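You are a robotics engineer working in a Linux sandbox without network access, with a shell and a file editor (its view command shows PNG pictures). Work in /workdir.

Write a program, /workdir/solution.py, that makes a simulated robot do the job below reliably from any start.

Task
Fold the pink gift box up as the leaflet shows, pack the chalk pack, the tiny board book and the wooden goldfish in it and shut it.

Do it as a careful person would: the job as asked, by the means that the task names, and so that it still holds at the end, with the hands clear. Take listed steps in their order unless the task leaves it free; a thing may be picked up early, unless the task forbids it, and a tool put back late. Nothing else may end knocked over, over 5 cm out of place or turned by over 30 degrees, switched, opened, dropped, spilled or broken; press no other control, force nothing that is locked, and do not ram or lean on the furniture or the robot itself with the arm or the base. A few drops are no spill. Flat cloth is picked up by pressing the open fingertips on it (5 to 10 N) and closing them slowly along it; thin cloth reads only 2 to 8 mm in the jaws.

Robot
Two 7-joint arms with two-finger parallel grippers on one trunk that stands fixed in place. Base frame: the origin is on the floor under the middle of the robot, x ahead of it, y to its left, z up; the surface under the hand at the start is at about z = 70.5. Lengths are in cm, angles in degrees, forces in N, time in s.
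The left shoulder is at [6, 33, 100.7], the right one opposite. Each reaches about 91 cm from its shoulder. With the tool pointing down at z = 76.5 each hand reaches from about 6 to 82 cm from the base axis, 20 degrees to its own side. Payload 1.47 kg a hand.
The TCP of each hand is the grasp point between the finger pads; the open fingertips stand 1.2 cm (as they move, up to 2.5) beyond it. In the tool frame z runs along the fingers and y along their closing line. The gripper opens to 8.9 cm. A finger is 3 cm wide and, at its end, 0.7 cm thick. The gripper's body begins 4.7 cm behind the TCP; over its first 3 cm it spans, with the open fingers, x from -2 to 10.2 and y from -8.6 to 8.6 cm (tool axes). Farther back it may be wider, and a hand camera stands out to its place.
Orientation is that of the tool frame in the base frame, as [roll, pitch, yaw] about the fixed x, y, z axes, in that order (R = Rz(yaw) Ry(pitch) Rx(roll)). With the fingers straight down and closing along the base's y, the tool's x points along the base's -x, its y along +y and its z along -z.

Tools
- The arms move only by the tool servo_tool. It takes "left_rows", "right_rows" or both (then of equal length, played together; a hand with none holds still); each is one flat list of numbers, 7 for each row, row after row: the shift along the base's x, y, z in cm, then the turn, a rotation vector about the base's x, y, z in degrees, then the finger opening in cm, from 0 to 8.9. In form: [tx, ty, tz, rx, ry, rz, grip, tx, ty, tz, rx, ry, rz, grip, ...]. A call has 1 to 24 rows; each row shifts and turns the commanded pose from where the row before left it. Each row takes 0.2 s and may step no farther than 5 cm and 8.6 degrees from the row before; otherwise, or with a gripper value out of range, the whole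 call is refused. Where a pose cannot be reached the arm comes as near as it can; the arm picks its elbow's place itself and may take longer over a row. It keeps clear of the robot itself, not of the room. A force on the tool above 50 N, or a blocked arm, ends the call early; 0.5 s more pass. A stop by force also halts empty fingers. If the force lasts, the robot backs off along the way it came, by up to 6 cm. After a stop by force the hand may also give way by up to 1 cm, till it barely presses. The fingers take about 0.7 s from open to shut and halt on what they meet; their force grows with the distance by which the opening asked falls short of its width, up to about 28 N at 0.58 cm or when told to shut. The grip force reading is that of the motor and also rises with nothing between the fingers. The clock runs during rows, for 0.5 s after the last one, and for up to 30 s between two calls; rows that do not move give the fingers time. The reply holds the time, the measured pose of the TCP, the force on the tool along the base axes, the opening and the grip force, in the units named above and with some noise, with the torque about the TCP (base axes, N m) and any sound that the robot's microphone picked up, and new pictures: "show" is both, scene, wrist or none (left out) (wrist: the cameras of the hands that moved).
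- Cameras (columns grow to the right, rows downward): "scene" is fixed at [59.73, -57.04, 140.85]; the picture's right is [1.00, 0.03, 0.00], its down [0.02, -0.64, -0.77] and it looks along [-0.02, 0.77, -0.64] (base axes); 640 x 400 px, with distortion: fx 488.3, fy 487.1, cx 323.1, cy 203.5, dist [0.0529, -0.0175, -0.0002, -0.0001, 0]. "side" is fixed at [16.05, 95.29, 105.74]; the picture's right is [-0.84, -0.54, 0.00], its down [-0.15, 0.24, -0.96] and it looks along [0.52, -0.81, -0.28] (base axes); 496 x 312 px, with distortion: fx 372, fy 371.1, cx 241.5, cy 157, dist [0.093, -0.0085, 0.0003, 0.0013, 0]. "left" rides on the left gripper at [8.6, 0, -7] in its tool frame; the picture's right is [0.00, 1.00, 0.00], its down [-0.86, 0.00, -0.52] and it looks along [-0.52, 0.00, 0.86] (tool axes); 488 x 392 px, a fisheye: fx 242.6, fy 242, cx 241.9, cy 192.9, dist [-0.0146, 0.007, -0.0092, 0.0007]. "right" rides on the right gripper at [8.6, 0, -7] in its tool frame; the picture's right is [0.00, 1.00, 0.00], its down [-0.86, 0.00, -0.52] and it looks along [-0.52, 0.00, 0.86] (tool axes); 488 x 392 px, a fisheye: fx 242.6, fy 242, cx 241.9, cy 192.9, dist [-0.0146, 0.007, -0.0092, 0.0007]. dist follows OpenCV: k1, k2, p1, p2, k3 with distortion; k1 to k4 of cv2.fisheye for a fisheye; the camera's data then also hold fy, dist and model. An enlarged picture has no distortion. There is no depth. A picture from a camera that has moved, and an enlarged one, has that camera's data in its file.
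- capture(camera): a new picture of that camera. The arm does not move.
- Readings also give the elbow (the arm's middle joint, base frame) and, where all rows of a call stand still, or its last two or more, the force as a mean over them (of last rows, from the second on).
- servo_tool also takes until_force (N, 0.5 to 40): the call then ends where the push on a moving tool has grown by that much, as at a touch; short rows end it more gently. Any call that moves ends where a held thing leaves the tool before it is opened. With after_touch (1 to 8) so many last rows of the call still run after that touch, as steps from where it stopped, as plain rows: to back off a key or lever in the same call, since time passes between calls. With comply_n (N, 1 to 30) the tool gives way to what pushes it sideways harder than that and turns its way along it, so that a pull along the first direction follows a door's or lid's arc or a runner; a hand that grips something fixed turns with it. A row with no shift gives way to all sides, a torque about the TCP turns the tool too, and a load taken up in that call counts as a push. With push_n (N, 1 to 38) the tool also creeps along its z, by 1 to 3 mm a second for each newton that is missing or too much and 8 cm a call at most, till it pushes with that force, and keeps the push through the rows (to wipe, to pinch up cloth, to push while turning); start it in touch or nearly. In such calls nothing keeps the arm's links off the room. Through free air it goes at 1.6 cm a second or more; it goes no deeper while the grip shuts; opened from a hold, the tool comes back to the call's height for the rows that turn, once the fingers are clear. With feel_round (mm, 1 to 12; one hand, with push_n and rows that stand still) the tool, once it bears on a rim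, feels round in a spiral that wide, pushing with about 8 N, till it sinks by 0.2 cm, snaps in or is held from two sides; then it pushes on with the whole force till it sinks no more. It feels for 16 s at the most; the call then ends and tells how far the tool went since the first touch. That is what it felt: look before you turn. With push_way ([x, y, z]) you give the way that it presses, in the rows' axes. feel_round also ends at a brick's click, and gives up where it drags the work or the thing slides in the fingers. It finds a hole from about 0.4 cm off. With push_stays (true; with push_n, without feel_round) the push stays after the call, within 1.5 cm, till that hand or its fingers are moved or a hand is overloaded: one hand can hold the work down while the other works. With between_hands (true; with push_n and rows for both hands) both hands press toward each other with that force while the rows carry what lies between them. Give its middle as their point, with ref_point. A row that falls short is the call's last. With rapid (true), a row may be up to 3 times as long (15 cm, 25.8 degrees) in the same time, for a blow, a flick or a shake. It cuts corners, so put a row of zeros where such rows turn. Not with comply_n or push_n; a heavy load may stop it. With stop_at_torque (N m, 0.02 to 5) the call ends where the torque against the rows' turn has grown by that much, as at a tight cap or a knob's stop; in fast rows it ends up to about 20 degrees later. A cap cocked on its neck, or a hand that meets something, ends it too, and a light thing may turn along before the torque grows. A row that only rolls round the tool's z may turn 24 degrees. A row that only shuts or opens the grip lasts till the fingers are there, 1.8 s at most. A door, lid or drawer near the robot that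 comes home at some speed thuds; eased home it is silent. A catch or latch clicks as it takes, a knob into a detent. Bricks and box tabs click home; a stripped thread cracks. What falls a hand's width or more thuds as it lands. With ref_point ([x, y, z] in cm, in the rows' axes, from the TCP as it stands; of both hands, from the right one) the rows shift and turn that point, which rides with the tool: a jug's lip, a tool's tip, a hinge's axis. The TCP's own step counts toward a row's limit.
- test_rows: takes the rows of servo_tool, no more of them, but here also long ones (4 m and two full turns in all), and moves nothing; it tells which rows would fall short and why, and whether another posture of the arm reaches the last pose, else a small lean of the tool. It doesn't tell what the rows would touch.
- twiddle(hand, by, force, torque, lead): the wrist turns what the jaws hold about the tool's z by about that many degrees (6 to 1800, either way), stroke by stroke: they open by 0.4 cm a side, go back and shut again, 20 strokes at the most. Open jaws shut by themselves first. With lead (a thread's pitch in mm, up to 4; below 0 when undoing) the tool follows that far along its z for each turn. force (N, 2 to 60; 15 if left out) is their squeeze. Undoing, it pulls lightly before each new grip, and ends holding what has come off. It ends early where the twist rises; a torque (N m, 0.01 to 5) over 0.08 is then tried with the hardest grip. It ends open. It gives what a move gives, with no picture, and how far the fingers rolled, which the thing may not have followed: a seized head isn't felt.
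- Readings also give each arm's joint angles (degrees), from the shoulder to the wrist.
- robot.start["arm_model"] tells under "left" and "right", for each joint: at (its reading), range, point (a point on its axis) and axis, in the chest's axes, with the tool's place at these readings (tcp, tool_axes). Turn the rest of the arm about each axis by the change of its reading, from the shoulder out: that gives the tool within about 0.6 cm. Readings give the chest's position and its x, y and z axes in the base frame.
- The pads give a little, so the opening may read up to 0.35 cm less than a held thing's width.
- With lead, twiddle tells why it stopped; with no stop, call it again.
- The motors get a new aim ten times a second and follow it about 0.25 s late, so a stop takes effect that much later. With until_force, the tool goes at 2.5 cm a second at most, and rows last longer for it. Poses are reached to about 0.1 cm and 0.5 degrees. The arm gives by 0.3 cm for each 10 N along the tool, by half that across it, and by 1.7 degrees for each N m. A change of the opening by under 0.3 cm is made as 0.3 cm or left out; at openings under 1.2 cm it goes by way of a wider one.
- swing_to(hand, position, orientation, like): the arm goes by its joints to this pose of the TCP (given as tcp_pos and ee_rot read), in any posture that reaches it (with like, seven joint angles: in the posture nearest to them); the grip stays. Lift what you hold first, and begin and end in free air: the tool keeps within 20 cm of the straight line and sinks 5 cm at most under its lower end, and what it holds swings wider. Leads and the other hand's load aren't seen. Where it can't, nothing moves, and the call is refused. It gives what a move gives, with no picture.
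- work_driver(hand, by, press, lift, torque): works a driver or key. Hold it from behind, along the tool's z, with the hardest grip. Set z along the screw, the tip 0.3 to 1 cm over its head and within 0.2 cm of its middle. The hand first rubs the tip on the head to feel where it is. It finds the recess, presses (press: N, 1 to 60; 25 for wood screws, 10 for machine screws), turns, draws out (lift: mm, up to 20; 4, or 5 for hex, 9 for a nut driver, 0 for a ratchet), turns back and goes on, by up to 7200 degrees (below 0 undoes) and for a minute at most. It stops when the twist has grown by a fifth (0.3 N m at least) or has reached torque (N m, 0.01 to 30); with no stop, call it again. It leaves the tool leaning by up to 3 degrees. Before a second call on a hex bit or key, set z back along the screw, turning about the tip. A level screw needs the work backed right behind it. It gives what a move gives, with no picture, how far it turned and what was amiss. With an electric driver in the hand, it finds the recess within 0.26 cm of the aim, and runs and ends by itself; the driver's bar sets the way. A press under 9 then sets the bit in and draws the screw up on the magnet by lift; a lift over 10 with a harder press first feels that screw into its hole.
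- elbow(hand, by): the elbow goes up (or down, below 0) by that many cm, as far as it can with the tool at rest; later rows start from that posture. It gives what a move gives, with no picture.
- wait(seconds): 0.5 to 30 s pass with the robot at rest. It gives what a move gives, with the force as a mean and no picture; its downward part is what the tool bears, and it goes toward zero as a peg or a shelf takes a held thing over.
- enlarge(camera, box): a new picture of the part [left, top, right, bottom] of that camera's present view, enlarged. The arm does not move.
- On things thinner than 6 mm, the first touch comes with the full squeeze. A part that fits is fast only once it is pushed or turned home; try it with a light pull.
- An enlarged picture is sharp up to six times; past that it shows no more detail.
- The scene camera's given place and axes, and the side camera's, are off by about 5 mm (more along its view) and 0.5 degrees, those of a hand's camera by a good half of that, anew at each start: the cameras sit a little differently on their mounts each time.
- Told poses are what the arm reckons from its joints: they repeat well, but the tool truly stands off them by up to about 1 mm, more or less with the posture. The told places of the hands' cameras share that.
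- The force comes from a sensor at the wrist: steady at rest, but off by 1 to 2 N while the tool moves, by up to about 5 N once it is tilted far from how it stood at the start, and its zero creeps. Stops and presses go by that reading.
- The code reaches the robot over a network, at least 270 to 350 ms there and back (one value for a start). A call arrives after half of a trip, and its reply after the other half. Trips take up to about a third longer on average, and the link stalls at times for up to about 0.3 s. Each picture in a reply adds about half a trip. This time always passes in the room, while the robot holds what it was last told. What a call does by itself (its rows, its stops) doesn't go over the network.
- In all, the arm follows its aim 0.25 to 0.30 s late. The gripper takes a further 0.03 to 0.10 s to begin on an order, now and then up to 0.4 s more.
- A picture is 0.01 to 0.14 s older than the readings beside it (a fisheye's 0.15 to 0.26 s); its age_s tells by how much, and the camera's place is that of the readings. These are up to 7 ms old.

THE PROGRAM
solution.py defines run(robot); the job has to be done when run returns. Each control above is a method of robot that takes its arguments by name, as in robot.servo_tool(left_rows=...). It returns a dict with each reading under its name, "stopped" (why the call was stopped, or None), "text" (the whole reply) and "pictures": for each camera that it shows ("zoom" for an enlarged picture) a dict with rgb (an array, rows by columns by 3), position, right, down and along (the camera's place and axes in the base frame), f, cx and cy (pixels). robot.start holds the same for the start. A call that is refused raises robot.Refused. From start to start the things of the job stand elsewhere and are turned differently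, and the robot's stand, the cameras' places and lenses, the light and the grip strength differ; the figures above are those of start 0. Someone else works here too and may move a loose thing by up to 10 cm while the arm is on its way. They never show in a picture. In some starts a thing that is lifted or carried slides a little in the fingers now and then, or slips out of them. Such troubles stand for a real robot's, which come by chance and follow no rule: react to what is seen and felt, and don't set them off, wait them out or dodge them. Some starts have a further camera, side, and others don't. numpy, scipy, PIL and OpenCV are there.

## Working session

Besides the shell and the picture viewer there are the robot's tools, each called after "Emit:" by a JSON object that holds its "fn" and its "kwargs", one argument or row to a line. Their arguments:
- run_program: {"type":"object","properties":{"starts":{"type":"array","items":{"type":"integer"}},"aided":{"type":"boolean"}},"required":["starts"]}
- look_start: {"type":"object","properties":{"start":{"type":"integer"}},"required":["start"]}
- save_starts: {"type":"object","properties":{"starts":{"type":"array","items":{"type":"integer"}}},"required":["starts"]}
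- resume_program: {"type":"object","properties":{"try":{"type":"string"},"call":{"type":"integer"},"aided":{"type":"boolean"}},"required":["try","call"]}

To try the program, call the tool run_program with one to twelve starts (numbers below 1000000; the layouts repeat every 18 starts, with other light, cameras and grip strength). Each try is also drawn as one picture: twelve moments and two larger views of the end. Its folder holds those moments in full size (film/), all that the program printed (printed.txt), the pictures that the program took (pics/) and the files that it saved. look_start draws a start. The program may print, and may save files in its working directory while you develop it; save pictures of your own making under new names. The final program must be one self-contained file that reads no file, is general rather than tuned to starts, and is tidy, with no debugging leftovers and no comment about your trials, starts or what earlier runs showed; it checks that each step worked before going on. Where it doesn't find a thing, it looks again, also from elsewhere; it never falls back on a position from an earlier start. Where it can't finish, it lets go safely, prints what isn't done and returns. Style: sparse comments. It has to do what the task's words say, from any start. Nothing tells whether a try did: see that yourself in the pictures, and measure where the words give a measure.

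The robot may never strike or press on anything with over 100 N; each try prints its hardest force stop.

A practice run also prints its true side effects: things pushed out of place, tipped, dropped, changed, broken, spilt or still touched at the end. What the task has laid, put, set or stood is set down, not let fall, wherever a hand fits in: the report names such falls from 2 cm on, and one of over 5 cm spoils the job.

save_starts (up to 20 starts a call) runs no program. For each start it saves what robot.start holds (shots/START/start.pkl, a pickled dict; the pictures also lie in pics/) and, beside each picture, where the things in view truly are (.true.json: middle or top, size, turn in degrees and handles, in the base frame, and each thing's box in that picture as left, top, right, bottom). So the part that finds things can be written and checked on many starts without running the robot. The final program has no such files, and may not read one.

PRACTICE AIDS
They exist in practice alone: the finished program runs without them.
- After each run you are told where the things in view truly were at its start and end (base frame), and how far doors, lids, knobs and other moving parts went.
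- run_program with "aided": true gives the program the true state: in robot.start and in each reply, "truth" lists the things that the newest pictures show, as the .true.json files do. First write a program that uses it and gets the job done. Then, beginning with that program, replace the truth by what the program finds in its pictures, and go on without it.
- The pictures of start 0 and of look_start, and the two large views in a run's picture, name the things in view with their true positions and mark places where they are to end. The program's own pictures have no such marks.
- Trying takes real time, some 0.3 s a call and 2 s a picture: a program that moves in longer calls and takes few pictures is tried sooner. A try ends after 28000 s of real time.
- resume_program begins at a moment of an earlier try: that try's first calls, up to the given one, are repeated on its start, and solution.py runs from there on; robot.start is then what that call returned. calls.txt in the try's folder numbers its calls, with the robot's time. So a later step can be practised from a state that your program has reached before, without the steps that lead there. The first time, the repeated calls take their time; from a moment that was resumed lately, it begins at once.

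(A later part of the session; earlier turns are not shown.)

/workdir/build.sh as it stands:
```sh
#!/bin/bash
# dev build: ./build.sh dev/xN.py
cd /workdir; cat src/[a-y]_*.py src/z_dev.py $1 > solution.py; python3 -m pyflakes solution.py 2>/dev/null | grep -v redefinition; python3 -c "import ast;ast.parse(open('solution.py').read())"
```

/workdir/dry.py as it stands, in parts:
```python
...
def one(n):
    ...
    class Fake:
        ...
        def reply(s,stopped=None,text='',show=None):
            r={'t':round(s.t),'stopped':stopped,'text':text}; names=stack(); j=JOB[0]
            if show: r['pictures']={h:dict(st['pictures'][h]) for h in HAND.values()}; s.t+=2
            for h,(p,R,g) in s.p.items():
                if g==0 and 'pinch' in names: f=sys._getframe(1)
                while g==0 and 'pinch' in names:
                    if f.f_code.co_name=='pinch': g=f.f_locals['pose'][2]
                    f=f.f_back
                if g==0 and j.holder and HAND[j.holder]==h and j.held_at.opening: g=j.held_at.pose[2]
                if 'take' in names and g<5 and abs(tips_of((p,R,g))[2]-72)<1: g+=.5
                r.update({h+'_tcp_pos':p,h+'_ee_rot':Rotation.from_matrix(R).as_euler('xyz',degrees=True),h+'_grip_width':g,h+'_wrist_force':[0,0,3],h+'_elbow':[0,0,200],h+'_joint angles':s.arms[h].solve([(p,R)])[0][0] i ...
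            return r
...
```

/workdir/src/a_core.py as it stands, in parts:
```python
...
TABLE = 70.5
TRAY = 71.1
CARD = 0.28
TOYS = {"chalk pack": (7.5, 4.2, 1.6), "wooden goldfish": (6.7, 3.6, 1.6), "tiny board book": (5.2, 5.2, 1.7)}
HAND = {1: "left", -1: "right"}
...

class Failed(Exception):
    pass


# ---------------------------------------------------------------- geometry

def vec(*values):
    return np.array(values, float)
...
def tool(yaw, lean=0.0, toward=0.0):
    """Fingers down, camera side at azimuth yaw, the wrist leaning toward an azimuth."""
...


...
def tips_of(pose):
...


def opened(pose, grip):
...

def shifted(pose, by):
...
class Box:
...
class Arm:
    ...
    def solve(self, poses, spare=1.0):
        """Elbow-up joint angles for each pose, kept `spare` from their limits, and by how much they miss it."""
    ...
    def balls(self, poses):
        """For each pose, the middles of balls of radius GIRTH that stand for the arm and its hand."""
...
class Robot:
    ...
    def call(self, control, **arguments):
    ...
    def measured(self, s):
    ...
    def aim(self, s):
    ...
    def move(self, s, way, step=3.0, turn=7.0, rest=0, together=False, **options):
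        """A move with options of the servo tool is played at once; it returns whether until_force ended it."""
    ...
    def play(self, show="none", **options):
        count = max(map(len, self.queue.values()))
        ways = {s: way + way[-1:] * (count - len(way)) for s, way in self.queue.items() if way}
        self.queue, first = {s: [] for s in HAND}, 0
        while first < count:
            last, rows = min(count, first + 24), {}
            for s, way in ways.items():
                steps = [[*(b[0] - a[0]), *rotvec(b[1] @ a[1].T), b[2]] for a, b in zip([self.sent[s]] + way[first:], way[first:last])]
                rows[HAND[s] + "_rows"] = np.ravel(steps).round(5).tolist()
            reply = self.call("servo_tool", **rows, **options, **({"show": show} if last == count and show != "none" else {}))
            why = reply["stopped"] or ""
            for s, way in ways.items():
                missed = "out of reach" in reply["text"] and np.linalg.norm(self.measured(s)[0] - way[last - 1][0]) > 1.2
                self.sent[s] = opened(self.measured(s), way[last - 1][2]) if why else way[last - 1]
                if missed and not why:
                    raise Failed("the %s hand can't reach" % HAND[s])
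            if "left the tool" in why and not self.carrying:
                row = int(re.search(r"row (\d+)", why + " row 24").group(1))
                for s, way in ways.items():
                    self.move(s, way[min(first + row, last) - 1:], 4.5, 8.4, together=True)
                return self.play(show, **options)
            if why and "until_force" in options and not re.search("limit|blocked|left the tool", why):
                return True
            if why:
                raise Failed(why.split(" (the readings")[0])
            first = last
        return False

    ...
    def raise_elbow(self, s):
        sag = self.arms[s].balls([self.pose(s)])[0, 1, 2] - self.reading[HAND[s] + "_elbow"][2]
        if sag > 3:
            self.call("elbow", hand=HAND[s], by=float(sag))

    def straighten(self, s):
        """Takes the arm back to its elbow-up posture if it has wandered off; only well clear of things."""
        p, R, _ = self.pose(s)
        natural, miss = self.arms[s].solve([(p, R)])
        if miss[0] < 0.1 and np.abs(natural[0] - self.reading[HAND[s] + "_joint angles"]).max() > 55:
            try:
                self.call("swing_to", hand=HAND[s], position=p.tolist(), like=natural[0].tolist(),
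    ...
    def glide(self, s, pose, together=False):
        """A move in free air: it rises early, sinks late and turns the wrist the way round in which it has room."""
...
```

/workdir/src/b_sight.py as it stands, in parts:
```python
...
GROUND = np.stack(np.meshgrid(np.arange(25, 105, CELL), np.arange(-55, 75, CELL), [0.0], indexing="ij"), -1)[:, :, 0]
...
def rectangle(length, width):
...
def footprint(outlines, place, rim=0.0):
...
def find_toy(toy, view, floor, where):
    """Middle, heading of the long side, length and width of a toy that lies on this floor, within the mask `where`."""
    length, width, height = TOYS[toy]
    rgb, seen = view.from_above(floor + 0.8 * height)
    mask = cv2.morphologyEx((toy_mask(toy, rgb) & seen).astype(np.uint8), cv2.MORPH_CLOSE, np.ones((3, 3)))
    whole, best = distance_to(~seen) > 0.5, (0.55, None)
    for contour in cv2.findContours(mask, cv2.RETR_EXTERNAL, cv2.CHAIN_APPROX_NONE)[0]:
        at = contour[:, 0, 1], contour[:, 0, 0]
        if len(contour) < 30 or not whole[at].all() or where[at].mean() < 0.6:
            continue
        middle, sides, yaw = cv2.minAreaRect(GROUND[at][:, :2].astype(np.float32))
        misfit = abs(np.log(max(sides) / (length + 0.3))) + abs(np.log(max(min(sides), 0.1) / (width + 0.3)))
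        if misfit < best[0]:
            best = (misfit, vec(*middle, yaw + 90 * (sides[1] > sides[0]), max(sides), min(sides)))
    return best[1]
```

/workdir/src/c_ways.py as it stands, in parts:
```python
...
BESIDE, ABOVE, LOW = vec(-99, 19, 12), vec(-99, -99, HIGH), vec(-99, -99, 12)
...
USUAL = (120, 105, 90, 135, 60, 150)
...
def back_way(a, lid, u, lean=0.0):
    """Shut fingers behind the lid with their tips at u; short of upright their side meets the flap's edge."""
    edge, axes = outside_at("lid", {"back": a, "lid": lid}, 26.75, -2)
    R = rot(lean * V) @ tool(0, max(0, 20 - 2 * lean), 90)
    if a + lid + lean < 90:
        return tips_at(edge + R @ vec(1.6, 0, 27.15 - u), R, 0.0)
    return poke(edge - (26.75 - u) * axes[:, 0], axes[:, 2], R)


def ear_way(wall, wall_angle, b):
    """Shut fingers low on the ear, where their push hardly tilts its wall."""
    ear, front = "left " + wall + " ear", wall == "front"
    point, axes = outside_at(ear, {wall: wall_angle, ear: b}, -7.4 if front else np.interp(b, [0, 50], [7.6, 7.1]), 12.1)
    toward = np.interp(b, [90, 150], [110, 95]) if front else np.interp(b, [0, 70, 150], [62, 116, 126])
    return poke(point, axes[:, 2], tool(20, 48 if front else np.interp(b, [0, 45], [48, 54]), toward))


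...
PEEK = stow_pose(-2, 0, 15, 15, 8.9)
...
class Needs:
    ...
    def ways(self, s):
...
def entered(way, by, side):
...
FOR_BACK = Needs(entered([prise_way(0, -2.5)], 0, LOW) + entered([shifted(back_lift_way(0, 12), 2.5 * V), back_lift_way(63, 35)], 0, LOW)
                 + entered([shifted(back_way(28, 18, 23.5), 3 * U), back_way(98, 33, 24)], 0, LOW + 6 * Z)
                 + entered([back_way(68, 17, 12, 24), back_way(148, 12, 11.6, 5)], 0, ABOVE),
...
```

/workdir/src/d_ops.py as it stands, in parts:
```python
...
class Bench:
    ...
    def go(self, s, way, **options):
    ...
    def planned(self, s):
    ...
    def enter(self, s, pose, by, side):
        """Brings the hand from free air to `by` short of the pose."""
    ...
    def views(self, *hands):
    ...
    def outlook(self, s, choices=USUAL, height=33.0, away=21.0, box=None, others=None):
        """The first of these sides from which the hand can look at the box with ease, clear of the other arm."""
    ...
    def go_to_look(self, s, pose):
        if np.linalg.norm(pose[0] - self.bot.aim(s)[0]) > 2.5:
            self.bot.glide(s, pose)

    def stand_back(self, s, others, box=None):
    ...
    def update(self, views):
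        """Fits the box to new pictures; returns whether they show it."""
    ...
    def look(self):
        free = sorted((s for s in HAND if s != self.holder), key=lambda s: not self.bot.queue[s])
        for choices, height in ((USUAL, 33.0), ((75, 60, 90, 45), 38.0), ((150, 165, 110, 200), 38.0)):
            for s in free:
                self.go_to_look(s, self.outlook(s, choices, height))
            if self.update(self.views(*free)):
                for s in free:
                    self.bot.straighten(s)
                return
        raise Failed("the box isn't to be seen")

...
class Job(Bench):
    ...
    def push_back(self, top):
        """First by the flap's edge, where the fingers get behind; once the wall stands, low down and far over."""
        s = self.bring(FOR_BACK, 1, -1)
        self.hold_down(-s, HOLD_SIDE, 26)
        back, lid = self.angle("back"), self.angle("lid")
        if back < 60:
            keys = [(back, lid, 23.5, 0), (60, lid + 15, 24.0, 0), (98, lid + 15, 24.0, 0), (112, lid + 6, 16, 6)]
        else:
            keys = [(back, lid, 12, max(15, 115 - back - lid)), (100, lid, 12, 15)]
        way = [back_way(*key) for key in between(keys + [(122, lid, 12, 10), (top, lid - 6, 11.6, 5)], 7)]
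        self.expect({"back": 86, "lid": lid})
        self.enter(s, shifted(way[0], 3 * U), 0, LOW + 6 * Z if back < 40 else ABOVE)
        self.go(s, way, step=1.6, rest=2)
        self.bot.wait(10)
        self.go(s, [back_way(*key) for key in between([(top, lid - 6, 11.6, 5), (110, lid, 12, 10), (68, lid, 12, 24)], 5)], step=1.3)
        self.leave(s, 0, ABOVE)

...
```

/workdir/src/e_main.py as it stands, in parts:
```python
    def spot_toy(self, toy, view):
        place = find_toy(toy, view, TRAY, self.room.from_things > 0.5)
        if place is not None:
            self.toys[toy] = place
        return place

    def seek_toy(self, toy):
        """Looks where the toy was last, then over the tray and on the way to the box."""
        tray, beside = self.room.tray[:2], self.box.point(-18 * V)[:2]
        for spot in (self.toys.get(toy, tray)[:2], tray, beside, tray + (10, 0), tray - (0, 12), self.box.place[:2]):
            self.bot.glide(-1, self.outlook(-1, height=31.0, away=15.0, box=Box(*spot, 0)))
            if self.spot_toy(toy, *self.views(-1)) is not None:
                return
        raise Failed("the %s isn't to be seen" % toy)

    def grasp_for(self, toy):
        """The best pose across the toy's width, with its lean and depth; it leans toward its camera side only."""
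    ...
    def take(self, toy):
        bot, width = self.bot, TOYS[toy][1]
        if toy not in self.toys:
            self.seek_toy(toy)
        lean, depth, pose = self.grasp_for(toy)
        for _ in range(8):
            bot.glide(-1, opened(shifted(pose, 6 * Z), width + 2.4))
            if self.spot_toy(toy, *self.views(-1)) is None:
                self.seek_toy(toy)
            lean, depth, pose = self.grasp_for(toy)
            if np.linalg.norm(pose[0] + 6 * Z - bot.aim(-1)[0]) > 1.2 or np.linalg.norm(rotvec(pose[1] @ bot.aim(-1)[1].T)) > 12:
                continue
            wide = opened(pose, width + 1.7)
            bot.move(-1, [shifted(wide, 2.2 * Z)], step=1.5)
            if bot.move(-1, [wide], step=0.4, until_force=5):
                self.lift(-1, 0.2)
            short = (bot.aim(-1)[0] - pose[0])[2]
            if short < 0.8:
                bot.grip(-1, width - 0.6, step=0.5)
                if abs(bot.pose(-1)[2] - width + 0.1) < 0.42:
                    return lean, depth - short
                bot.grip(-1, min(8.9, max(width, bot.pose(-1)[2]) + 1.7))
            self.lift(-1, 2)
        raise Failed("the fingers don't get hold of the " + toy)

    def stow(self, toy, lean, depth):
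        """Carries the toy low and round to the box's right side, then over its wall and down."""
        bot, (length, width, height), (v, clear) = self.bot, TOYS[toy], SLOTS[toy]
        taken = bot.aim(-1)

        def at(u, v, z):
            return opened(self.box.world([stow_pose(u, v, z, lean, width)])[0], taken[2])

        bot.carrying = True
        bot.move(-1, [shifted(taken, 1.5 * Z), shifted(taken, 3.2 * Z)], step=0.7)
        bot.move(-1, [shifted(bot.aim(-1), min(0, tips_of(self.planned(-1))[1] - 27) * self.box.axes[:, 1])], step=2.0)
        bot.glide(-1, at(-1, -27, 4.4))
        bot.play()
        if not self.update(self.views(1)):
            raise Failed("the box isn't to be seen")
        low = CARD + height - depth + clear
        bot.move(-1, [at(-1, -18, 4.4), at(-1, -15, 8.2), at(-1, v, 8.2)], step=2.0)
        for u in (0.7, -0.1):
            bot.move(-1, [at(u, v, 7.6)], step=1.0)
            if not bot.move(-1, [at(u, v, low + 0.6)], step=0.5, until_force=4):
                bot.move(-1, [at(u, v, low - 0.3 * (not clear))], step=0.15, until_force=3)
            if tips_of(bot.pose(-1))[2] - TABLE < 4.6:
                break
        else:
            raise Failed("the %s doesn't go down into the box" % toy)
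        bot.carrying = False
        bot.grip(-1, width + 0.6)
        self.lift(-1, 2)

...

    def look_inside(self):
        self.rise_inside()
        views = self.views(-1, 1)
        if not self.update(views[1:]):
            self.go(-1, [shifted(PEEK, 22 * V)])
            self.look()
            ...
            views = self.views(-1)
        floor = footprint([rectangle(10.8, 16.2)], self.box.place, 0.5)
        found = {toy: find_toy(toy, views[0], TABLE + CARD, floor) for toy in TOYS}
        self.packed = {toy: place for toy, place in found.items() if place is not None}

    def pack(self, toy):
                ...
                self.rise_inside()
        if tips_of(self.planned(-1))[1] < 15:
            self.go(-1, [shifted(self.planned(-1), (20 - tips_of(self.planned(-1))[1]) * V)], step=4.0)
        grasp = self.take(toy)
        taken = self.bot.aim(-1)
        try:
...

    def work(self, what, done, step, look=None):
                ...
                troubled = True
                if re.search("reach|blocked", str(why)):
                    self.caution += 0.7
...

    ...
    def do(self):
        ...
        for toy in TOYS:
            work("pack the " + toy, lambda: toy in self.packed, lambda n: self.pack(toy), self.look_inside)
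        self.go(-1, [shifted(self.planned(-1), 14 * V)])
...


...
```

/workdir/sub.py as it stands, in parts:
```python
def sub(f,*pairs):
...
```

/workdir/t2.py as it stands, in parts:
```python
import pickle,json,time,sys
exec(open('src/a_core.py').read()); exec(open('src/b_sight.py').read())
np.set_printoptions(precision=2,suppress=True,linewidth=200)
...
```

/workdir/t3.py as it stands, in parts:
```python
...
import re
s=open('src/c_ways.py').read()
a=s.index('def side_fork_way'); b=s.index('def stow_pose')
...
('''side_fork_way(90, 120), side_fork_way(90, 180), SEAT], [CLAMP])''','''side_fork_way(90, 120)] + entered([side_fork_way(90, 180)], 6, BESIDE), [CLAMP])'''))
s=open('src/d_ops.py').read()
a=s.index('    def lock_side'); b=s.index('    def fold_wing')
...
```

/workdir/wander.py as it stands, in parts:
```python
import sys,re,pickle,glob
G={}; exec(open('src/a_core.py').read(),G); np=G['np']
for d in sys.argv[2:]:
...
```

View /workdir/v.png

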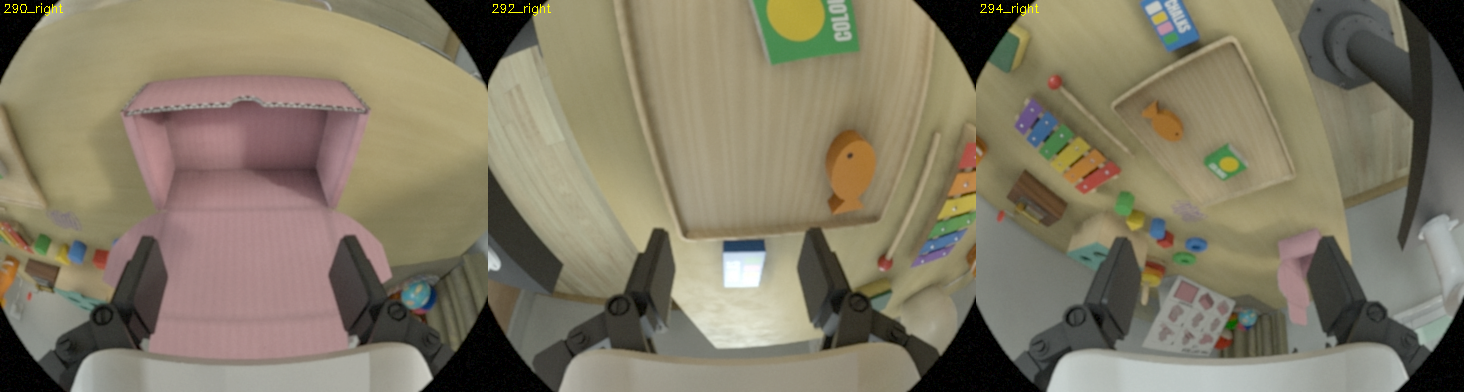

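```bash
cd /workdir; cp -r src src_v5; cat sub.py; cat > t80.py <<'E'
from sub import sub
sub('src/a_core.py',
('''class Failed(Exception):
    pass
''','''class Failed(Exception):
    pass


class OutOfReach(Failed):
    pass
'''),
('''            why = reply["stopped"] or ""
            for s, way in ways.items():
                missed = "out of reach" in reply["text"] and np.linalg.norm(self.measured(s)[0] - way[last - 1][0]) > 1.2
                self.sent[s] = opened(self.measured(s), way[last - 1][2]) if why else way[last - 1]
                if missed and not why:
                    raise Failed("the %s hand can't reach" % HAND[s])
            if "left the tool" in why and not self.carrying:
                row = int(re.search(r"row (\\d+)", why + " row 24").group(1))
                for s, way in ways.items():
                    self.move(s, way[min(first + row, last) - 1:], 4.5, 8.4, together=True)
                return self.play(show, **options)
''','''            why = reply["stopped"] or ""
            short = [s for s in ways if HAND[s] + " hand out of reach" in reply["text"]]
            for s, way in ways.items():
                self.sent[s] = opened(self.measured(s), way[last - 1][2]) if why or s in short else way[last - 1]
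            for s in short:
                if not why and np.linalg.norm(self.sent[s][0] - ways[s][last - 1][0]) > 1.2:
                    raise OutOfReach("the %s hand can't reach" % HAND[s])
            if "left the tool" in why and not self.carrying or short and not why:
                done = min(first + int(re.search(r"row (\\d+)", why + " row 24").group(1)), last) - bool(why)
                for s, way in ways.items():
                    self.move(s, way[done:], 4.5, 8.4, together=True)
                return self.play(show, **options)
'''),
('''        sag = self.arms[s].balls([self.pose(s)])[0, 1, 2] - self.reading[HAND[s] + "_elbow"][2]
        if sag > 3:
            self.call("elbow", hand=HAND[s], by=float(sag))

    def straighten(self, s):
        """Takes the arm back to its elbow-up posture if it has wandered off; only well clear of things."""
        p, R, _ = self.pose(s)
        natural, miss = self.arms[s].solve([(p, R)])
        if miss[0] < 0.1 and np.abs(natural[0] - self.reading[HAND[s] + "_joint angles"]).max() > 55:
''','''        sag = self.arms[s].balls([self.pose(s)])[0, 1, 2] - self.reading[HAND[s] + "_elbow"][2]
        if sag > 3 or abs(self.reading[HAND[s] + "_joint angles"][2]) > 45:
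            self.call("elbow", hand=HAND[s], by=float(max(sag, 0) + 4))

    def straighten(self, s, pose=None, limit=40):
        """Takes the arm back to its elbow-up posture if it has wandered off; only well clear of things."""
        p, R, _ = pose or self.pose(s)
        natural, miss = self.arms[s].solve([(p, R)])
        if miss[0] < 0.1 and np.abs(natural[0] - self.reading[HAND[s] + "_joint angles"]).max() > limit:
'''))
sub('src/b_sight.py',('(0.55, None)','(0.4, None)'))
sub('src/c_ways.py',
('tool(0, max(0, 20 - 2 * lean), 90)','tool(0, np.clip(20 - 2 * lean, 0, 20), 90)'),
('''entered([shifted(back_way(28, 18, 23.5), 3 * U), back_way(98, 33, 24)], 0, LOW + 6 * Z)''',
 '''entered([back_entry(22, 19), back_way(22, 19, 23.5), back_way(98, 33, 24)], 0, LOW + 10 * Z)'''),
('''def ear_way(''','''def back_entry(a, lid):
    return shifted(back_way(a, lid, 23.5, -15), 2.5 * U)


def ear_way('''))
sub('src/d_ops.py',
('''        if np.linalg.norm(pose[0] - self.bot.aim(s)[0]) > 2.5:
            self.bot.glide(s, pose)
''','''        """The pose is high above everything, so that an arm that falls short of it can change its posture there."""
        if np.linalg.norm(pose[0] - self.bot.aim(s)[0]) > 2.5:
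            self.bot.play()
            try:
                self.bot.glide(s, pose)
                self.bot.play()
            except OutOfReach:
                if tips_of(self.bot.aim(s))[2] < TABLE + 20:
                    raise
            self.bot.straighten(s, pose)
'''),
('''        free = sorted((s for s in HAND if s != self.holder), key=lambda s: not self.bot.queue[s])
''','''        free = sorted((s for s in HAND if s != self.holder), key=lambda s: tips_of(self.bot.aim(s))[2])
'''),
('''            if self.update(self.views(*free)):
                for s in free:
                    self.bot.straighten(s)
                return
''','''            if self.update(self.views(*free)):
                return
'''),
('''        self.enter(s, shifted(way[0], 3 * U), 0, LOW + 6 * Z if back < 40 else ABOVE)
''','''        entry = back_entry(back, lid) if back < 60 else shifted(way[0], 3 * U)
        self.enter(s, entry, 0, LOW + 6 * Z if back < 40 else ABOVE)
        self.go(s, [entry], step=2.0)
'''))
sub('src/e_main.py',
('''        place = find_toy(toy, view, TRAY, self.room.from_things > 0.5)
''','''        near = (self.room.from_tray < 12) | (np.linalg.norm(GROUND[..., :2] - self.box.place[:2], axis=-1) < 32)
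        place = find_toy(toy, view, TRAY, near & (self.room.from_things > 0.5))
'''),
('''        for spot in (self.toys.get(toy, tray)[:2], tray, beside, tray + (10, 0), tray - (0, 12), self.box.place[:2]):
            self.bot.glide(-1, self.outlook(-1, height=31.0, away=15.0, box=Box(*spot, 0)))
''','''        last, behind = self.toys.get(toy, tray)[:2], (180, 200, 160)
        for spot, choices in ((last, USUAL), (last, behind), (tray, USUAL), (beside, USUAL), (beside, behind),
                              (tray + (10, 0), behind), (tray - (0, 12), behind), (self.box.place[:2], behind)):
            self.go_to_look(-1, self.outlook(-1, choices, box=Box(*spot, 0)))
'''),
('''        bot, width = self.bot, TOYS[toy][1]
        if toy not in self.toys:
            self.seek_toy(toy)
        lean, depth, pose = self.grasp_for(toy)
        for _ in range(8):
            bot.glide(-1, opened(shifted(pose, 6 * Z), width + 2.4))
            if self.spot_toy(toy, *self.views(-1)) is None:
                self.seek_toy(toy)
            lean, depth, pose = self.grasp_for(toy)
''','''        """Where glare hides the toy from close above, a fresh look from afar has to do."""
        bot, width, sought = self.bot, TOYS[toy][1], toy not in self.toys
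        if sought:
            self.seek_toy(toy)
        for _ in range(8):
            bot.glide(-1, opened(shifted(self.grasp_for(toy)[2], 6 * Z), width + 2.4))
            bot.raise_elbow(-1)
            sought = self.spot_toy(toy, *self.views(-1)) is None and not sought
            if sought:
                self.seek_toy(toy)
                continue
            lean, depth, pose = self.grasp_for(toy)
'''),
('''        bot.play()
        if not self.update(self.views(1)):''','''        bot.raise_elbow(-1)
        if not self.update(self.views(1)):'''),
('''    def look_inside(self):
''','''    def toys_inside(self, view):
        floor = footprint([rectangle(10.8, 16.2)], self.box.place, 0.5)
        found = {toy: find_toy(toy, view, TABLE + CARD, floor) for toy in TOYS}
        return {toy: place for toy, place in found.items() if place is not None}

    def look_inside(self, toy):
'''),
('''        floor = footprint([rectangle(10.8, 16.2)], self.box.place, 0.5)
        found = {toy: find_toy(toy, views[0], TABLE + CARD, floor) for toy in TOYS}
        self.packed = {toy: place for toy, place in found.items() if place is not None}
''','''        self.packed = self.toys_inside(views[0])
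        for aside in (5.5, -5.5):
            if toy not in self.packed:
                self.go(-1, [shifted(PEEK, aside * V)])
                self.packed |= self.toys_inside(*self.views(-1))
'''),
('''        grasp = self.take(toy)
''','''        elif tips_of(self.planned(-1))[2] > 20:
            self.bot.straighten(-1, limit=20)
        grasp = self.take(toy)
'''),
('''        if tips_of(self.planned(-1))[1] < 15:
''','''        if tips_of(self.planned(-1))[1] < 15 and tips_of(self.planned(-1))[2] < 20:
'''),
('''lambda n: self.pack(toy), self.look_inside)''','''lambda n: self.pack(toy), lambda: self.look_inside(toy))'''),
('''if re.search("reach|blocked", str(why)):''','''if isinstance(why, OutOfReach) or "blocked" in str(why):'''))
E
python3 t80.py; grep -h "out of reach" runs/0[5-7]*/log.txt | sed -E 's/.*\[.(.{0,40}).*/\1/' | sort | uniq -c; ./build.sh /dev/null; time python3 dry.py 5 16 -c 2>&1 | cut -c1-900
```

```text
def sub(f,*pairs):
    f='/workdir/src/'+f if not f.startswith('/') else f
    s=open(f).read()
    for a,b in pairs:
        assert s.count(a)==1,(f,a,s.count(a)); s=s.replace(a,b)
    open(f,'w').write(s)
     23 left hand out of reach, approached as fa
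     17 right hand out of reach, approached as f
== 5 [63. 33.  9.] edge 50
plan FOR_FRONT 1 [54.5 32.  -6. ] lack [0.] [0.] 0.9s
  plan FOR_BACK 1 [51.5 26.  12. ] lack [0.] [0.] 5.6s
  plan FOR_SQUARING 1 [56.5 34.   0. ] lack [0.] [0.] 0.4s
  plan FOR_EARS -1 [ 57.5  34.  -18. ] lack [0.8] [0.] 1.2s
  plan FOR_EARS 1 [55.5 32.  24. ] lack [1.4] [0.] 2.7s
  plan FOR_SIDE 1 [57.5 34.   6. ] lack [0.] [0.] 0.4s
  plan FOR_PACKING -1 [57.5 20.  24. ] lack [0.] [0.] 1.5s
  plan FOR_WING -1 [57.5 22.  -6. ] lack [0.] [0.] 0.4s
  plan FOR_WING 1 [56.5 20.  12. ] lack [0.] [0.] 1.8s
  plan FOR_SHUTTING 1 [ 57.5  30.  -36. ] lack [1.7] [0.] 3.6s
END n 278 t 1049
fold_ears r room 0.3
== 16 [46. 30. 10.] edge 35
plan FOR_FRONT -1 [41.5 20.  12. ] lack [0.] [0.] 0.5s
  plan FOR_EARS -1 [48.5 20.   6. ] lack [0.] [0.] 0.4s
  plan FOR_SIDE 1 [ 49.5  20.  -12. ] lack [0.] [0.] 0.7s
  plan FOR_SIDE -1 [ 47.5  20.  -12. ] lack [0.] [0.] 0.4s
  plan FOR_WING 1 [47.5 20.   0. ] lack [0.] [0.] 0.4s
  plan FOR_SHUTTING 1 [43.5 20.   0. ] lack [0.] [0.] 0.3s
END n 258 t 969
fold_ears/enter/glide/glide r room -0.5; fold_ears/enter r room -0.5; shut/tuck/back_up/enter/glide/glide r room -0.2; shut/tuck/back_up/enter r room -0.2Traceback (most recent call last):
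  File "/workdir/t80.py", line 2, in <module>
    sub('src/a_core.py',
    ~~~^^^^^^^^^^^^^^^^^
    ('''class Failed(Exception):
    ^^^^^^^^^^^^^^^^^^^^^^^^^^^^
    ...<49 lines>...
            if miss[0] < 0.1 and np.abs(natural[0] - self.reading[HAND[s] + "_joint angles"]).max() > limit:
            ^^^^^^^^^^^^^^^^^^^^^^^^^^^^^^^^^^^^^^^^^^^^^^^^^^^^^^^^^^^^^^^^^^^^^^^^^^^^^^^^^^^^^^^^^^^^^^^^
    '''))
    ^^^^^
  File "/workdir/sub.py", line 3, in sub
    s=open(f).read()
      ~~~~^^^
FileNotFoundError: [Errno 2] No such file or directory: '/workdir/src/src/a_core.py'

real	0m48.625s
user	0m47.871s
sys	0m0.920s
```

```bash
cd /workdir; sed -i "s#sub('src/#sub('#" t80.py; python3 t80.py && ./build.sh /dev/null; (python3 dry.py 5 -c > /tmp/d5.txt 2>&1 & python3 dry.py 16 -c > /tmp/d16.txt 2>&1 & python3 dry.py 1 -c > /tmp/d1.txt 2>&1 & python3 dry.py 2 -c > /tmp/d2.txt 2>&1; wait); cat /tmp/d5.txt /tmp/d16.txt /tmp/d1.txt /tmp/d2.txt | cut -c1-700
```

```text
== 5 [63. 33.  9.] edge 50
plan FOR_FRONT 1 [54.5 32.  -6. ] lack [0.] [0.] 1.0s
   swing 10 fold_front/bring/drag/take_along/stand_back/go_to_look:1017 right [43 42  0 56 17 75 80]
   swing 14 fold_front/bring/look/go_to_look:1017 right [ 50  14   0 101   8  48 127]
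   swing 23 fold_front/hold_down/now_holding/look/go_to_look:1017 left [-20  -6   0 121  20  65  86]
   swing 31 look/go_to_look:1017 left [-20  -6   0 121  20  65  86]
  plan FOR_BACK 1 [51.5 28.  12. ] lack [0.] [0.] 5.9s
   swing 40 prise_lid/bring/clamp/now_holding/look/go_to_look:1017 right [ 48  32   0  73  12  60 110]
   swing 44 prise_lid/bring/take_along/stand_back/go_to_look:1017 right [ 52  19   0  94   8  50 126]
   swing 52 prise_lid/hold_down/now_holding/look/go_to_look:1017 left [-12 -25   0 140  18  57 111]
   swing 64 look/go_to_look:1017 left [-12 -25   0 140  18  57 111]
   swing 78 look/go_to_look:1017 left [-12 -25   0 140  18  57 111]
   swing 94 look/go_to_look:1017 left [-12 -25   0 140  18  57 111]
  plan FOR_SQUARING 1 [57.5 34.   6. ] lack [0.] [0.] 0.4s
   swing 104 square_lid/steady/bring/take_along/stand_back/go_to_look:1017 left [-20  -6   0 122  20  61  97]
   swing 114 look/go_to_look:1017 left [-20  -6   0 122  20  61  97]
  plan FOR_EARS -1 [ 57.5  34.  -18. ] lack [0.8] [0.] 1.3s
   swing 119 fold_ears/steady/bring/take_along/stand_back/go_to_look:1017 left [-21   8   0 104  19  72  75]
   swing 127 fold_ears/steady/clamp/now_holding/look/go_to_look:1017 right [ 51  39   0  64   7  61 126]
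   swing 138 look/go_to_look:1017 right [ 51  39   0  64   7  61 126]
  plan FOR_EARS 1 [55.5 32.  24. ] lack [1.4] [0.] 2.9s
   swing 143 fold_ears/steady/bring/take_along/stand_back/go_to_look:1017 right [ 48  34   0  71  12  61 109]
   swing 151 fold_ears/steady/clamp/now_holding/look/go_to_look:1017 left [-10 -29   0 144  16  53  96]
   swing 162 look/go_to_look:1017 left [-10 -29   0 144  16  53  96]
  plan FOR_SIDE 1 [57.5 34.   6. ] lack [0.] [0.] 0.4s
   swing 167 raise_side/steady/bring/take_along/stand_back/go_to_look:1017 left [-20  -6   0 122  20  61  97]
   swing 181 look/go_to_look:1017 left [-20  -6   0 122  20  61  97]
   swing 197 look/go_to_look:1017 left [-20  -6   0 122  20  61  97]
   swing 206 raise_side/steady/clamp/now_holding/look/go_to_look:1017 right [ 48  41   0  59  11  65 114]
   swing 219 look/go_to_look:1017 right [ 48  41   0  59  11  65 114]
   swing 235 look/go_to_look:1017 right [ 48  41   0  59  11  65 114]
  plan FOR_PACKING -1 [57.5 20.  24. ] lack [0.] [0.] 1.5s
   swing 240 pack/bring/take_along/stand_back/go_to_look:1017 right [38 19  0 93 15 57 97]
   swing 245 pack/stand_back/go_to_look:1017 left [-5 12  0 98 18 74 73]
   swing 247 pack:1629 right [38 19  0 93 15 57 97]
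   swing 291 look/go_to_look:1017 right [38 19  0 93 15 57 97]
   swing 294 look/go_to_look:1017 left [ 10 -25   0 142  11  47 118]
  plan FOR_WING -1 [57.5 22.  -6. ] lack [0.] [0.] 0.5s
   swing 302 fold_wing/bring/take_along/stand_back/go_to_look:1017 right [ 44  18   0  95  10  51 120]
   swing 310 fold_wing/go_to_look:1017 right [ 44  18   0  95  10  51 120]
   swing 314 look/go_to_look:1017 left [ -6  -5   0 121  20  60  99]
  plan FOR_WING 1 [56.5 20.  12. ] lack [0.] [0.] 1.8s
   swing 322 fold_wing/bring/take_along/stand_back/go_to_look:1017 left [  5 -24   0 141  16  51  98]
   swing 330 fold_wing/go_to_look:1017 left [  5 -24   0 141  16  51  98]
   swing 334 look/go_to_look:1017 right [ 43  14   0 100  11  50 115]
   swing 348 look/go_to_look:1017 left [  5 -24   0 141  16  51  98]
  plan FOR_SHUTTING 1 [ 57.5  30.  -36. ] lack [1.7] [0.] 4.0s
   swing 357 shut/bring/clamp/now_holding/look/go_to_look:1017 right [ 43  14   0 100  11  50 115]
   swing 361 shut/bring/take_along/stand_back/go_to_look:1017 right [ 45  34   0  71  13  62 106]
   swing 366 shut/tuck/back_up/look/go_to_look:1017 left [-16  16   0  93  17  79  64]
   swing 376 shut/look/go_to_look:1017 left [-16  16   0  93  17  79  64]
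   swing 386 look/go_to_look:1017 right [40 20  0 91 15 56 99]
   swing 389 look/go_to_look:1017 left [-16  16   0  93  17  79  64]
END n 391 t 1129
fold_ears r room 0.3
== 16 [46. 30. 10.] edge 35
plan FOR_FRONT -1 [41.5 20.  12. ] lack [0.] [0.] 0.5s
   swing 10 fold_front/bring/drag/take_along/stand_back/go_to_look:1017 right [ 55 -10   0 130   8  44 127]
   swing 14 fold_front/bring/look/go_to_look:1017 right [ 50  -2   0 120  14  48 105]
   swing 28 look/go_to_look:1017 right [ 50  -2   0 120  14  48 105]
   swing 37 prise_lid/hold_down/now_holding/look/go_to_look:1017 left [  9 -61  -2 161  11  66 106]
   swing 49 look/go_to_look:1017 left [  9 -61  -2 161  11  66 106]
   swing 63 look/go_to_look:1017 left [  9 -61  -2 161  11  66 106]
   swing 79 look/go_to_look:1017 left [  9 -61  -2 161  11  66 106]
   swing 95 look/go_to_look:1017 left [  9 -61  -2 161  11  66 106]
  plan FOR_EARS -1 [48.5 20.   6. ] lack [0.] [0.] 0.5s
   swing 100 fold_ears/steady/bring/take_along/stand_back/go_to_look:1017 left [ -1 -30   0 144  17  57 117]
   swing 108 fold_ears/steady/clamp/now_holding/look/go_to_look:1017 right [ 46   5   0 111  14  49 107]
   swing 119 look/go_to_look:1017 right [ 46   5   0 111  14  49 107]
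   swing 128 fold_ears/steady/clamp/now_holding/look/go_to_look:1017 left [ -1 -30   0 144  17  57 117]
   swing 140 look/go_to_look:1017 left [ -1 -30   0 144  17  57 117]
  plan FOR_SIDE 1 [ 49.5  20.  -12. ] lack [0.] [0.] 0.8s
   swing 145 raise_side/steady/bring/take_along/stand_back/go_to_look:1017 left [ -5 -17   0 132  20  62  94]
   swing 159 look/go_to_look:1017 left [ -5 -17   0 132  20  62  94]
   swing 175 look/go_to_look:1017 left [ -5 -17   0 132  20  62  94]
  plan FOR_SIDE -1 [ 47.5  20.  -12. ] lack [0.] [0.] 0.4s
   swing 185 raise_side/steady/clamp/now_holding/look/go_to_look:1017 right [ 48   3   0 114  12  48 113]
   swing 198 look/go_to_look:1017 right [ 48   3   0 114  12  48 113]
   swing 214 look/go_to_look:1017 right [ 48   3   0 114  12  48 113]
   swing 220 pack/stand_back/go_to_look:1017 left [ 0 12  0 96 13 84 45]
   swing 222 pack:1629 right [ 48   3   0 114  12  48 113]
   swing 264 look/go_to_look:1017 right [ 48   3   0 114  12  48 113]
   swing 267 look/go_to_look:1017 left [ -5 -21   0 136  20  63  94]
   swing 279 fold_wing/go_to_look:1017 right [ 48   3   0 114  12  48 113]
   swing 283 look/go_to_look:1017 left [ -5 -21   0 136  20  63  94]
  plan FOR_WING 1 [47.5 20.   0. ] lack [0.] [0.] 0.4s
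   swing 297 fold_wing/go_to_look:1017 left [ -2 -29   0 142  18  59 109]
   swing 301 look/go_to_look:1017 right [ 49   3   0 115  11  47 117]
   swing 315 look/go_to_look:1017 left [ -2 -29   0 142  18  59 109]
  plan FOR_SHUTTING 1 [43.5 20.   0. ] lack [0.] [0.] 0.4s
   swing 320 shut/bring/take_along/stand_back/go_to_look:1017 left [ -3 -38  -1 149  18  62 109]
   swing 325 shut/tuck/back_up/look/go_to_look:1017 right [ 52  -2   0 121  10  45 122]
   swing 336 shut/look/go_to_look:1017 left [ -3 -38  -1 149  18  62 109]
   swing 346 look/go_to_look:1017 right [ 48 -16   0 134  11  46 116]
   swing 349 look/go_to_look:1017 left [ -3 -38  -1 149  18  62 109]
END n 351 t 1036
fold_ears/enter/glide/glide r room -0.5; fold_ears/enter r room -0.5; shut/tuck/back_up/enter/glide/glide r room -0.2; shut/tuck/back_up/enter r room -0.2
== 1 [55. 16. 45.] edge 40.5
plan FOR_FRONT -1 [48. 16.  6.] lack [0.] [0.] 0.4s
   swing 10 fold_front/bring/drag/take_along/stand_back/go_to_look:1017 right [ 49  -5   0 124   9  44 125]
   swing 26 look/go_to_look:1017 right [ 48  -3   0 122   8  44 128]
  plan FOR_BACK 1 [48. 22.  6.] lack [0.] [0.] 0.6s
   swing 36 prise_lid/bring/take_along/stand_back/go_to_look:1017 right [ 48   7   0 109  13  49 110]
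   swing 44 prise_lid/hold_down/now_holding/look/go_to_look:1017 left [ -4 -31   0 144  18  58 113]
   swing 56 look/go_to_look:1017 left [ -4 -31   0 144  18  58 113]
   swing 70 look/go_to_look:1017 left [ -4 -31   0 144  18  58 113]
   swing 86 look/go_to_look:1017 left [ -4 -31   0 144  18  58 113]
   swing 102 look/go_to_look:1017 left [ -4 -31   0 144  18  58 113]
   swing 111 fold_ears/steady/clamp/now_holding/look/go_to_look:1017 right [ 48   7   0 109  13  49 110]
   swing 122 look/go_to_look:1017 right [ 48   7   0 109  13  49 110]
   swing 131 fold_ears/steady/clamp/now_holding/look/go_to_look:1017 left [ -4 -31   0 144  18  58 113]
   swing 143 look/go_to_look:1017 left [ -4 -31   0 144  18  58 113]
  plan FOR_SIDE 1 [53. 24.  6.] lack [0.] [0.] 0.4s
   swing 148 raise_side/steady/bring/take_along/stand_back/go_to_look:1017 left [ -7 -20   0 135  19  57 110]
   swing 162 look/go_to_look:1017 left [ -7 -20   0 135  19  57 110]
   swing 178 look/go_to_look:1017 left [ -7 -20   0 135  19  57 110]
  plan FOR_SIDE -1 [53. 26.  6.] lack [0.] [0.] 0.4s
   swing 188 raise_side/steady/clamp/now_holding/look/go_to_look:1017 right [ 46  20   0  93  12  54 109]
   swing 201 look/go_to_look:1017 right [ 46  20   0  93  12  54 109]
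   swing 217 look/go_to_look:1017 right [ 46  20   0  93  12  54 109]
  plan FOR_PACKING -1 [49. 22.  6.] lack [0.] [0.] 0.3s
   swing 222 pack/bring/take_along/stand_back/go_to_look:1017 right [ 47   9   0 107  13  50 109]
   swing 227 pack/stand_back/go_to_look:1017 left [ -6   6   0 104  16  79  56]
   swing 229 pack:1629 right [ 47   9   0 107  13  50 109]
   swing 270 look/go_to_look:1017 right [ 47   9   0 107  13  50 109]
   swing 273 look/go_to_look:1017 left [ -4 -29   0 143  18  58 113]
   swing 285 fold_wing/go_to_look:1017 right [ 47   9   0 107  13  50 109]
   swing 289 look/go_to_look:1017 left [ -4 -29   0 143  18  58 113]
   swing 302 fold_wing/go_to_look:1017 left [ -4 -29   0 143  18  58 113]
   swing 306 look/go_to_look:1017 right [ 47   9   0 107  13  50 109]
   swing 320 look/go_to_look:1017 left [ -4 -29   0 143  18  58 113]
  plan FOR_SHUTTING 1 [ 49.  22. -12.] lack [0.] [0.] 0.5s
   swing 325 shut/bring/take_along/stand_back/go_to_look:1017 left [ -8 -18   0 133  20  63  91]
   swing 330 shut/tuck/back_up/look/go_to_look:1017 right [ 48   8   0 108  12  49 113]
   swing 341 shut/look/go_to_look:1017 left [ -8 -18   0 133  20  63  91]
   swing 351 look/go_to_look:1017 right [ 43  -5   0 123  14  48 107]
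   swing 354 look/go_to_look:1017 left [ -8 -18   0 133  20  63  91]
END n 356 t 1055

== 2 [50. 26.  5.] edge 35
plan FOR_FRONT -1 [41.5 20.  12. ] lack [0.] [0.] 0.5s
   swing 10 fold_front/bring/drag/take_along/stand_back/go_to_look:1017 right [ 56 -10   0 129   8  44 127]
   swing 14 fold_front/bring/look/go_to_look:1017 right [ 50  -2   0 120  14  48 105]
   swing 28 look/go_to_look:1017 right [ 50  -2   0 120  14  48 105]
  plan FOR_BACK 1 [41.5 24.  12. ] lack [0.] [0.] 0.6s
   swing 38 prise_lid/bring/take_along/stand_back/go_to_look:1017 right [ 53   4   0 114  13  49 108]
   swing 46 prise_lid/hold_down/now_holding/look/go_to_look:1017 left [ -7 -49  -1 155  15  65 118]
   swing 58 look/go_to_look:1017 left [ -7 -49  -1 155  15  65 118]
   swing 72 look/go_to_look:1017 left [ -7 -49  -1 155  15  65 118]
   swing 88 look/go_to_look:1017 left [ -7 -49  -1 155  15  65 118]
   swing 104 look/go_to_look:1017 left [ -7 -49  -1 155  15  65 118]
  plan FOR_EARS -1 [48.5 24.   0. ] lack [0.] [0.] 0.4s
   swing 109 fold_ears/steady/bring/take_along/stand_back/go_to_look:1017 left [ -9 -26   0 140  19  61 102]
   swing 117 fold_ears/steady/clamp/now_holding/look/go_to_look:1017 right [ 51  10   0 106  10  48 120]
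   swing 128 look/go_to_look:1017 right [ 51  10   0 106  10  48 120]
   swing 137 fold_ears/steady/clamp/now_holding/look/go_to_look:1017 left [ -9 -26   0 140  19  61 102]
   swing 149 look/go_to_look:1017 left [ -9 -26   0 140  19  61 102]
  plan FOR_SIDE 1 [ 49.5  24.  -12. ] lack [0.] [0.] 0.6s
   swing 154 raise_side/steady/bring/take_along/stand_back/go_to_look:1017 left [-11 -16   0 131  20  64  89]
   swing 168 look/go_to_look:1017 left [-11 -16   0 131  20  64  89]
   swing 184 look/go_to_look:1017 left [-11 -16   0 131  20  64  89]
  plan FOR_SIDE -1 [ 49.5  24.  -24. ] lack [0.] [0.] 0.4s
   swing 193 raise_side/steady/bring/clamp/now_holding/look/go_to_look:1017 right [ 49  11   0 104  11  49 115]
   swing 197 raise_side/steady/bring/take_along/stand_back/go_to_look:1017 right [ 41  25   0  82  16  62 119]
   swing 210 look/go_to_look:1017 right [ 41  25   0  82  16  62 119]
   swing 226 look/go_to_look:1017 right [ 41  25   0  82  16  62 119]
  plan FOR_PACKING -1 [48.5 22.   0. ] lack [0.] [0.] 0.3s
   swing 231 pack/bring/take_along/stand_back/go_to_look:1017 right [ 49   7   0 110  10  47 118]
   swing 236 pack/stand_back/go_to_look:1017 left [ -5   9   0 101  15  81  51]
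   swing 238 pack:1629 right [ 49   7   0 110  10  47 118]
   swing 279 look/go_to_look:1017 right [ 49   7   0 110  10  47 118]
   swing 282 look/go_to_look:1017 left [ -6 -26   0 140  19  60 105]
   swing 294 fold_wing/go_to_look:1017 right [ 49   7   0 110  10  47 118]
   swing 298 look/go_to_look:1017 left [ -6 -26   0 140  19  60 105]
   swing 311 fold_wing/go_to_look:1017 left [ -6 -26   0 140  19  60 105]
   swing 315 look/go_to_look:1017 right [ 49   7   0 110  10  47 118]
   swing 329 look/go_to_look:1017 left [ -6 -26   0 140  19  60 105]
  plan FOR_SHUTTING 1 [43.5 20.   0. ] lack [0.] [0.] 0.4s
   swing 334 shut/bring/take_along/stand_back/go_to_look:1017 left [ -3 -38  -1 149  18  62 109]
   swing 339 shut/tuck/back_up/look/go_to_look:1017 right [ 52  -2   0 120  10  45 122]
   swing 350 shut/look/go_to_look:1017 left [ -3 -38  -1 149  18  62 109]
   swing 360 look/go_to_look:1017 right [ 48 -16   0 134  11  46 116]
   swing 363 look/go_to_look:1017 left [ -3 -38  -1 149  18  62 109]
END n 365 t 1066
```

```bash
cd /workdir; sed -i "s/s.arms\[h\].solve(\[(p,R)\])\[0\]\[0\] if show else np.zeros(7)/s.arms[h].solve([(p,R)])[0][0] if show or 'go_to_look' in names or 'straighten' in names else np.zeros(7)/" dry.py; python3 dry.py 3 | cut -c1-300; echo 'MODE["net"]=False; MODE["limit"]=1500' > dev/n1.py; ./build.sh dev/n1.py
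```

```text
== 3 [62. 22. -5.] edge 45
plan FOR_FRONT -1 [52.5 24.   0. ] lack [0.] [0.] 0.5s
  plan FOR_BACK 1 [49.5 24.  -6. ] lack [0.] [0.] 0.6s
  plan FOR_SQUARING 1 [51.5 24.   0. ] lack [0.] [0.] 0.4s
  plan FOR_EARS -1 [52.5 28.  -6. ] lack [0.] [0.] 0.4s
  plan FOR_EARS 1 [52.5 28.  12. ] lack [0.] [0.] 0.4s
  plan FOR_SIDE 1 [52.5 28.   6. ] lack [0.] [0.] 0.4s
  plan FOR_SIDE -1 [52.5 34.   6. ] lack [0.] [0.] 0.4s
  plan FOR_PACKING -1 [52.5 18.   6. ] lack [0.] [0.] 0.7s
  plan FOR_SHUTTING -1 [53.5 14.  12. ] lack [0.] [0.] 1.1s
END n 295 t 1040
```

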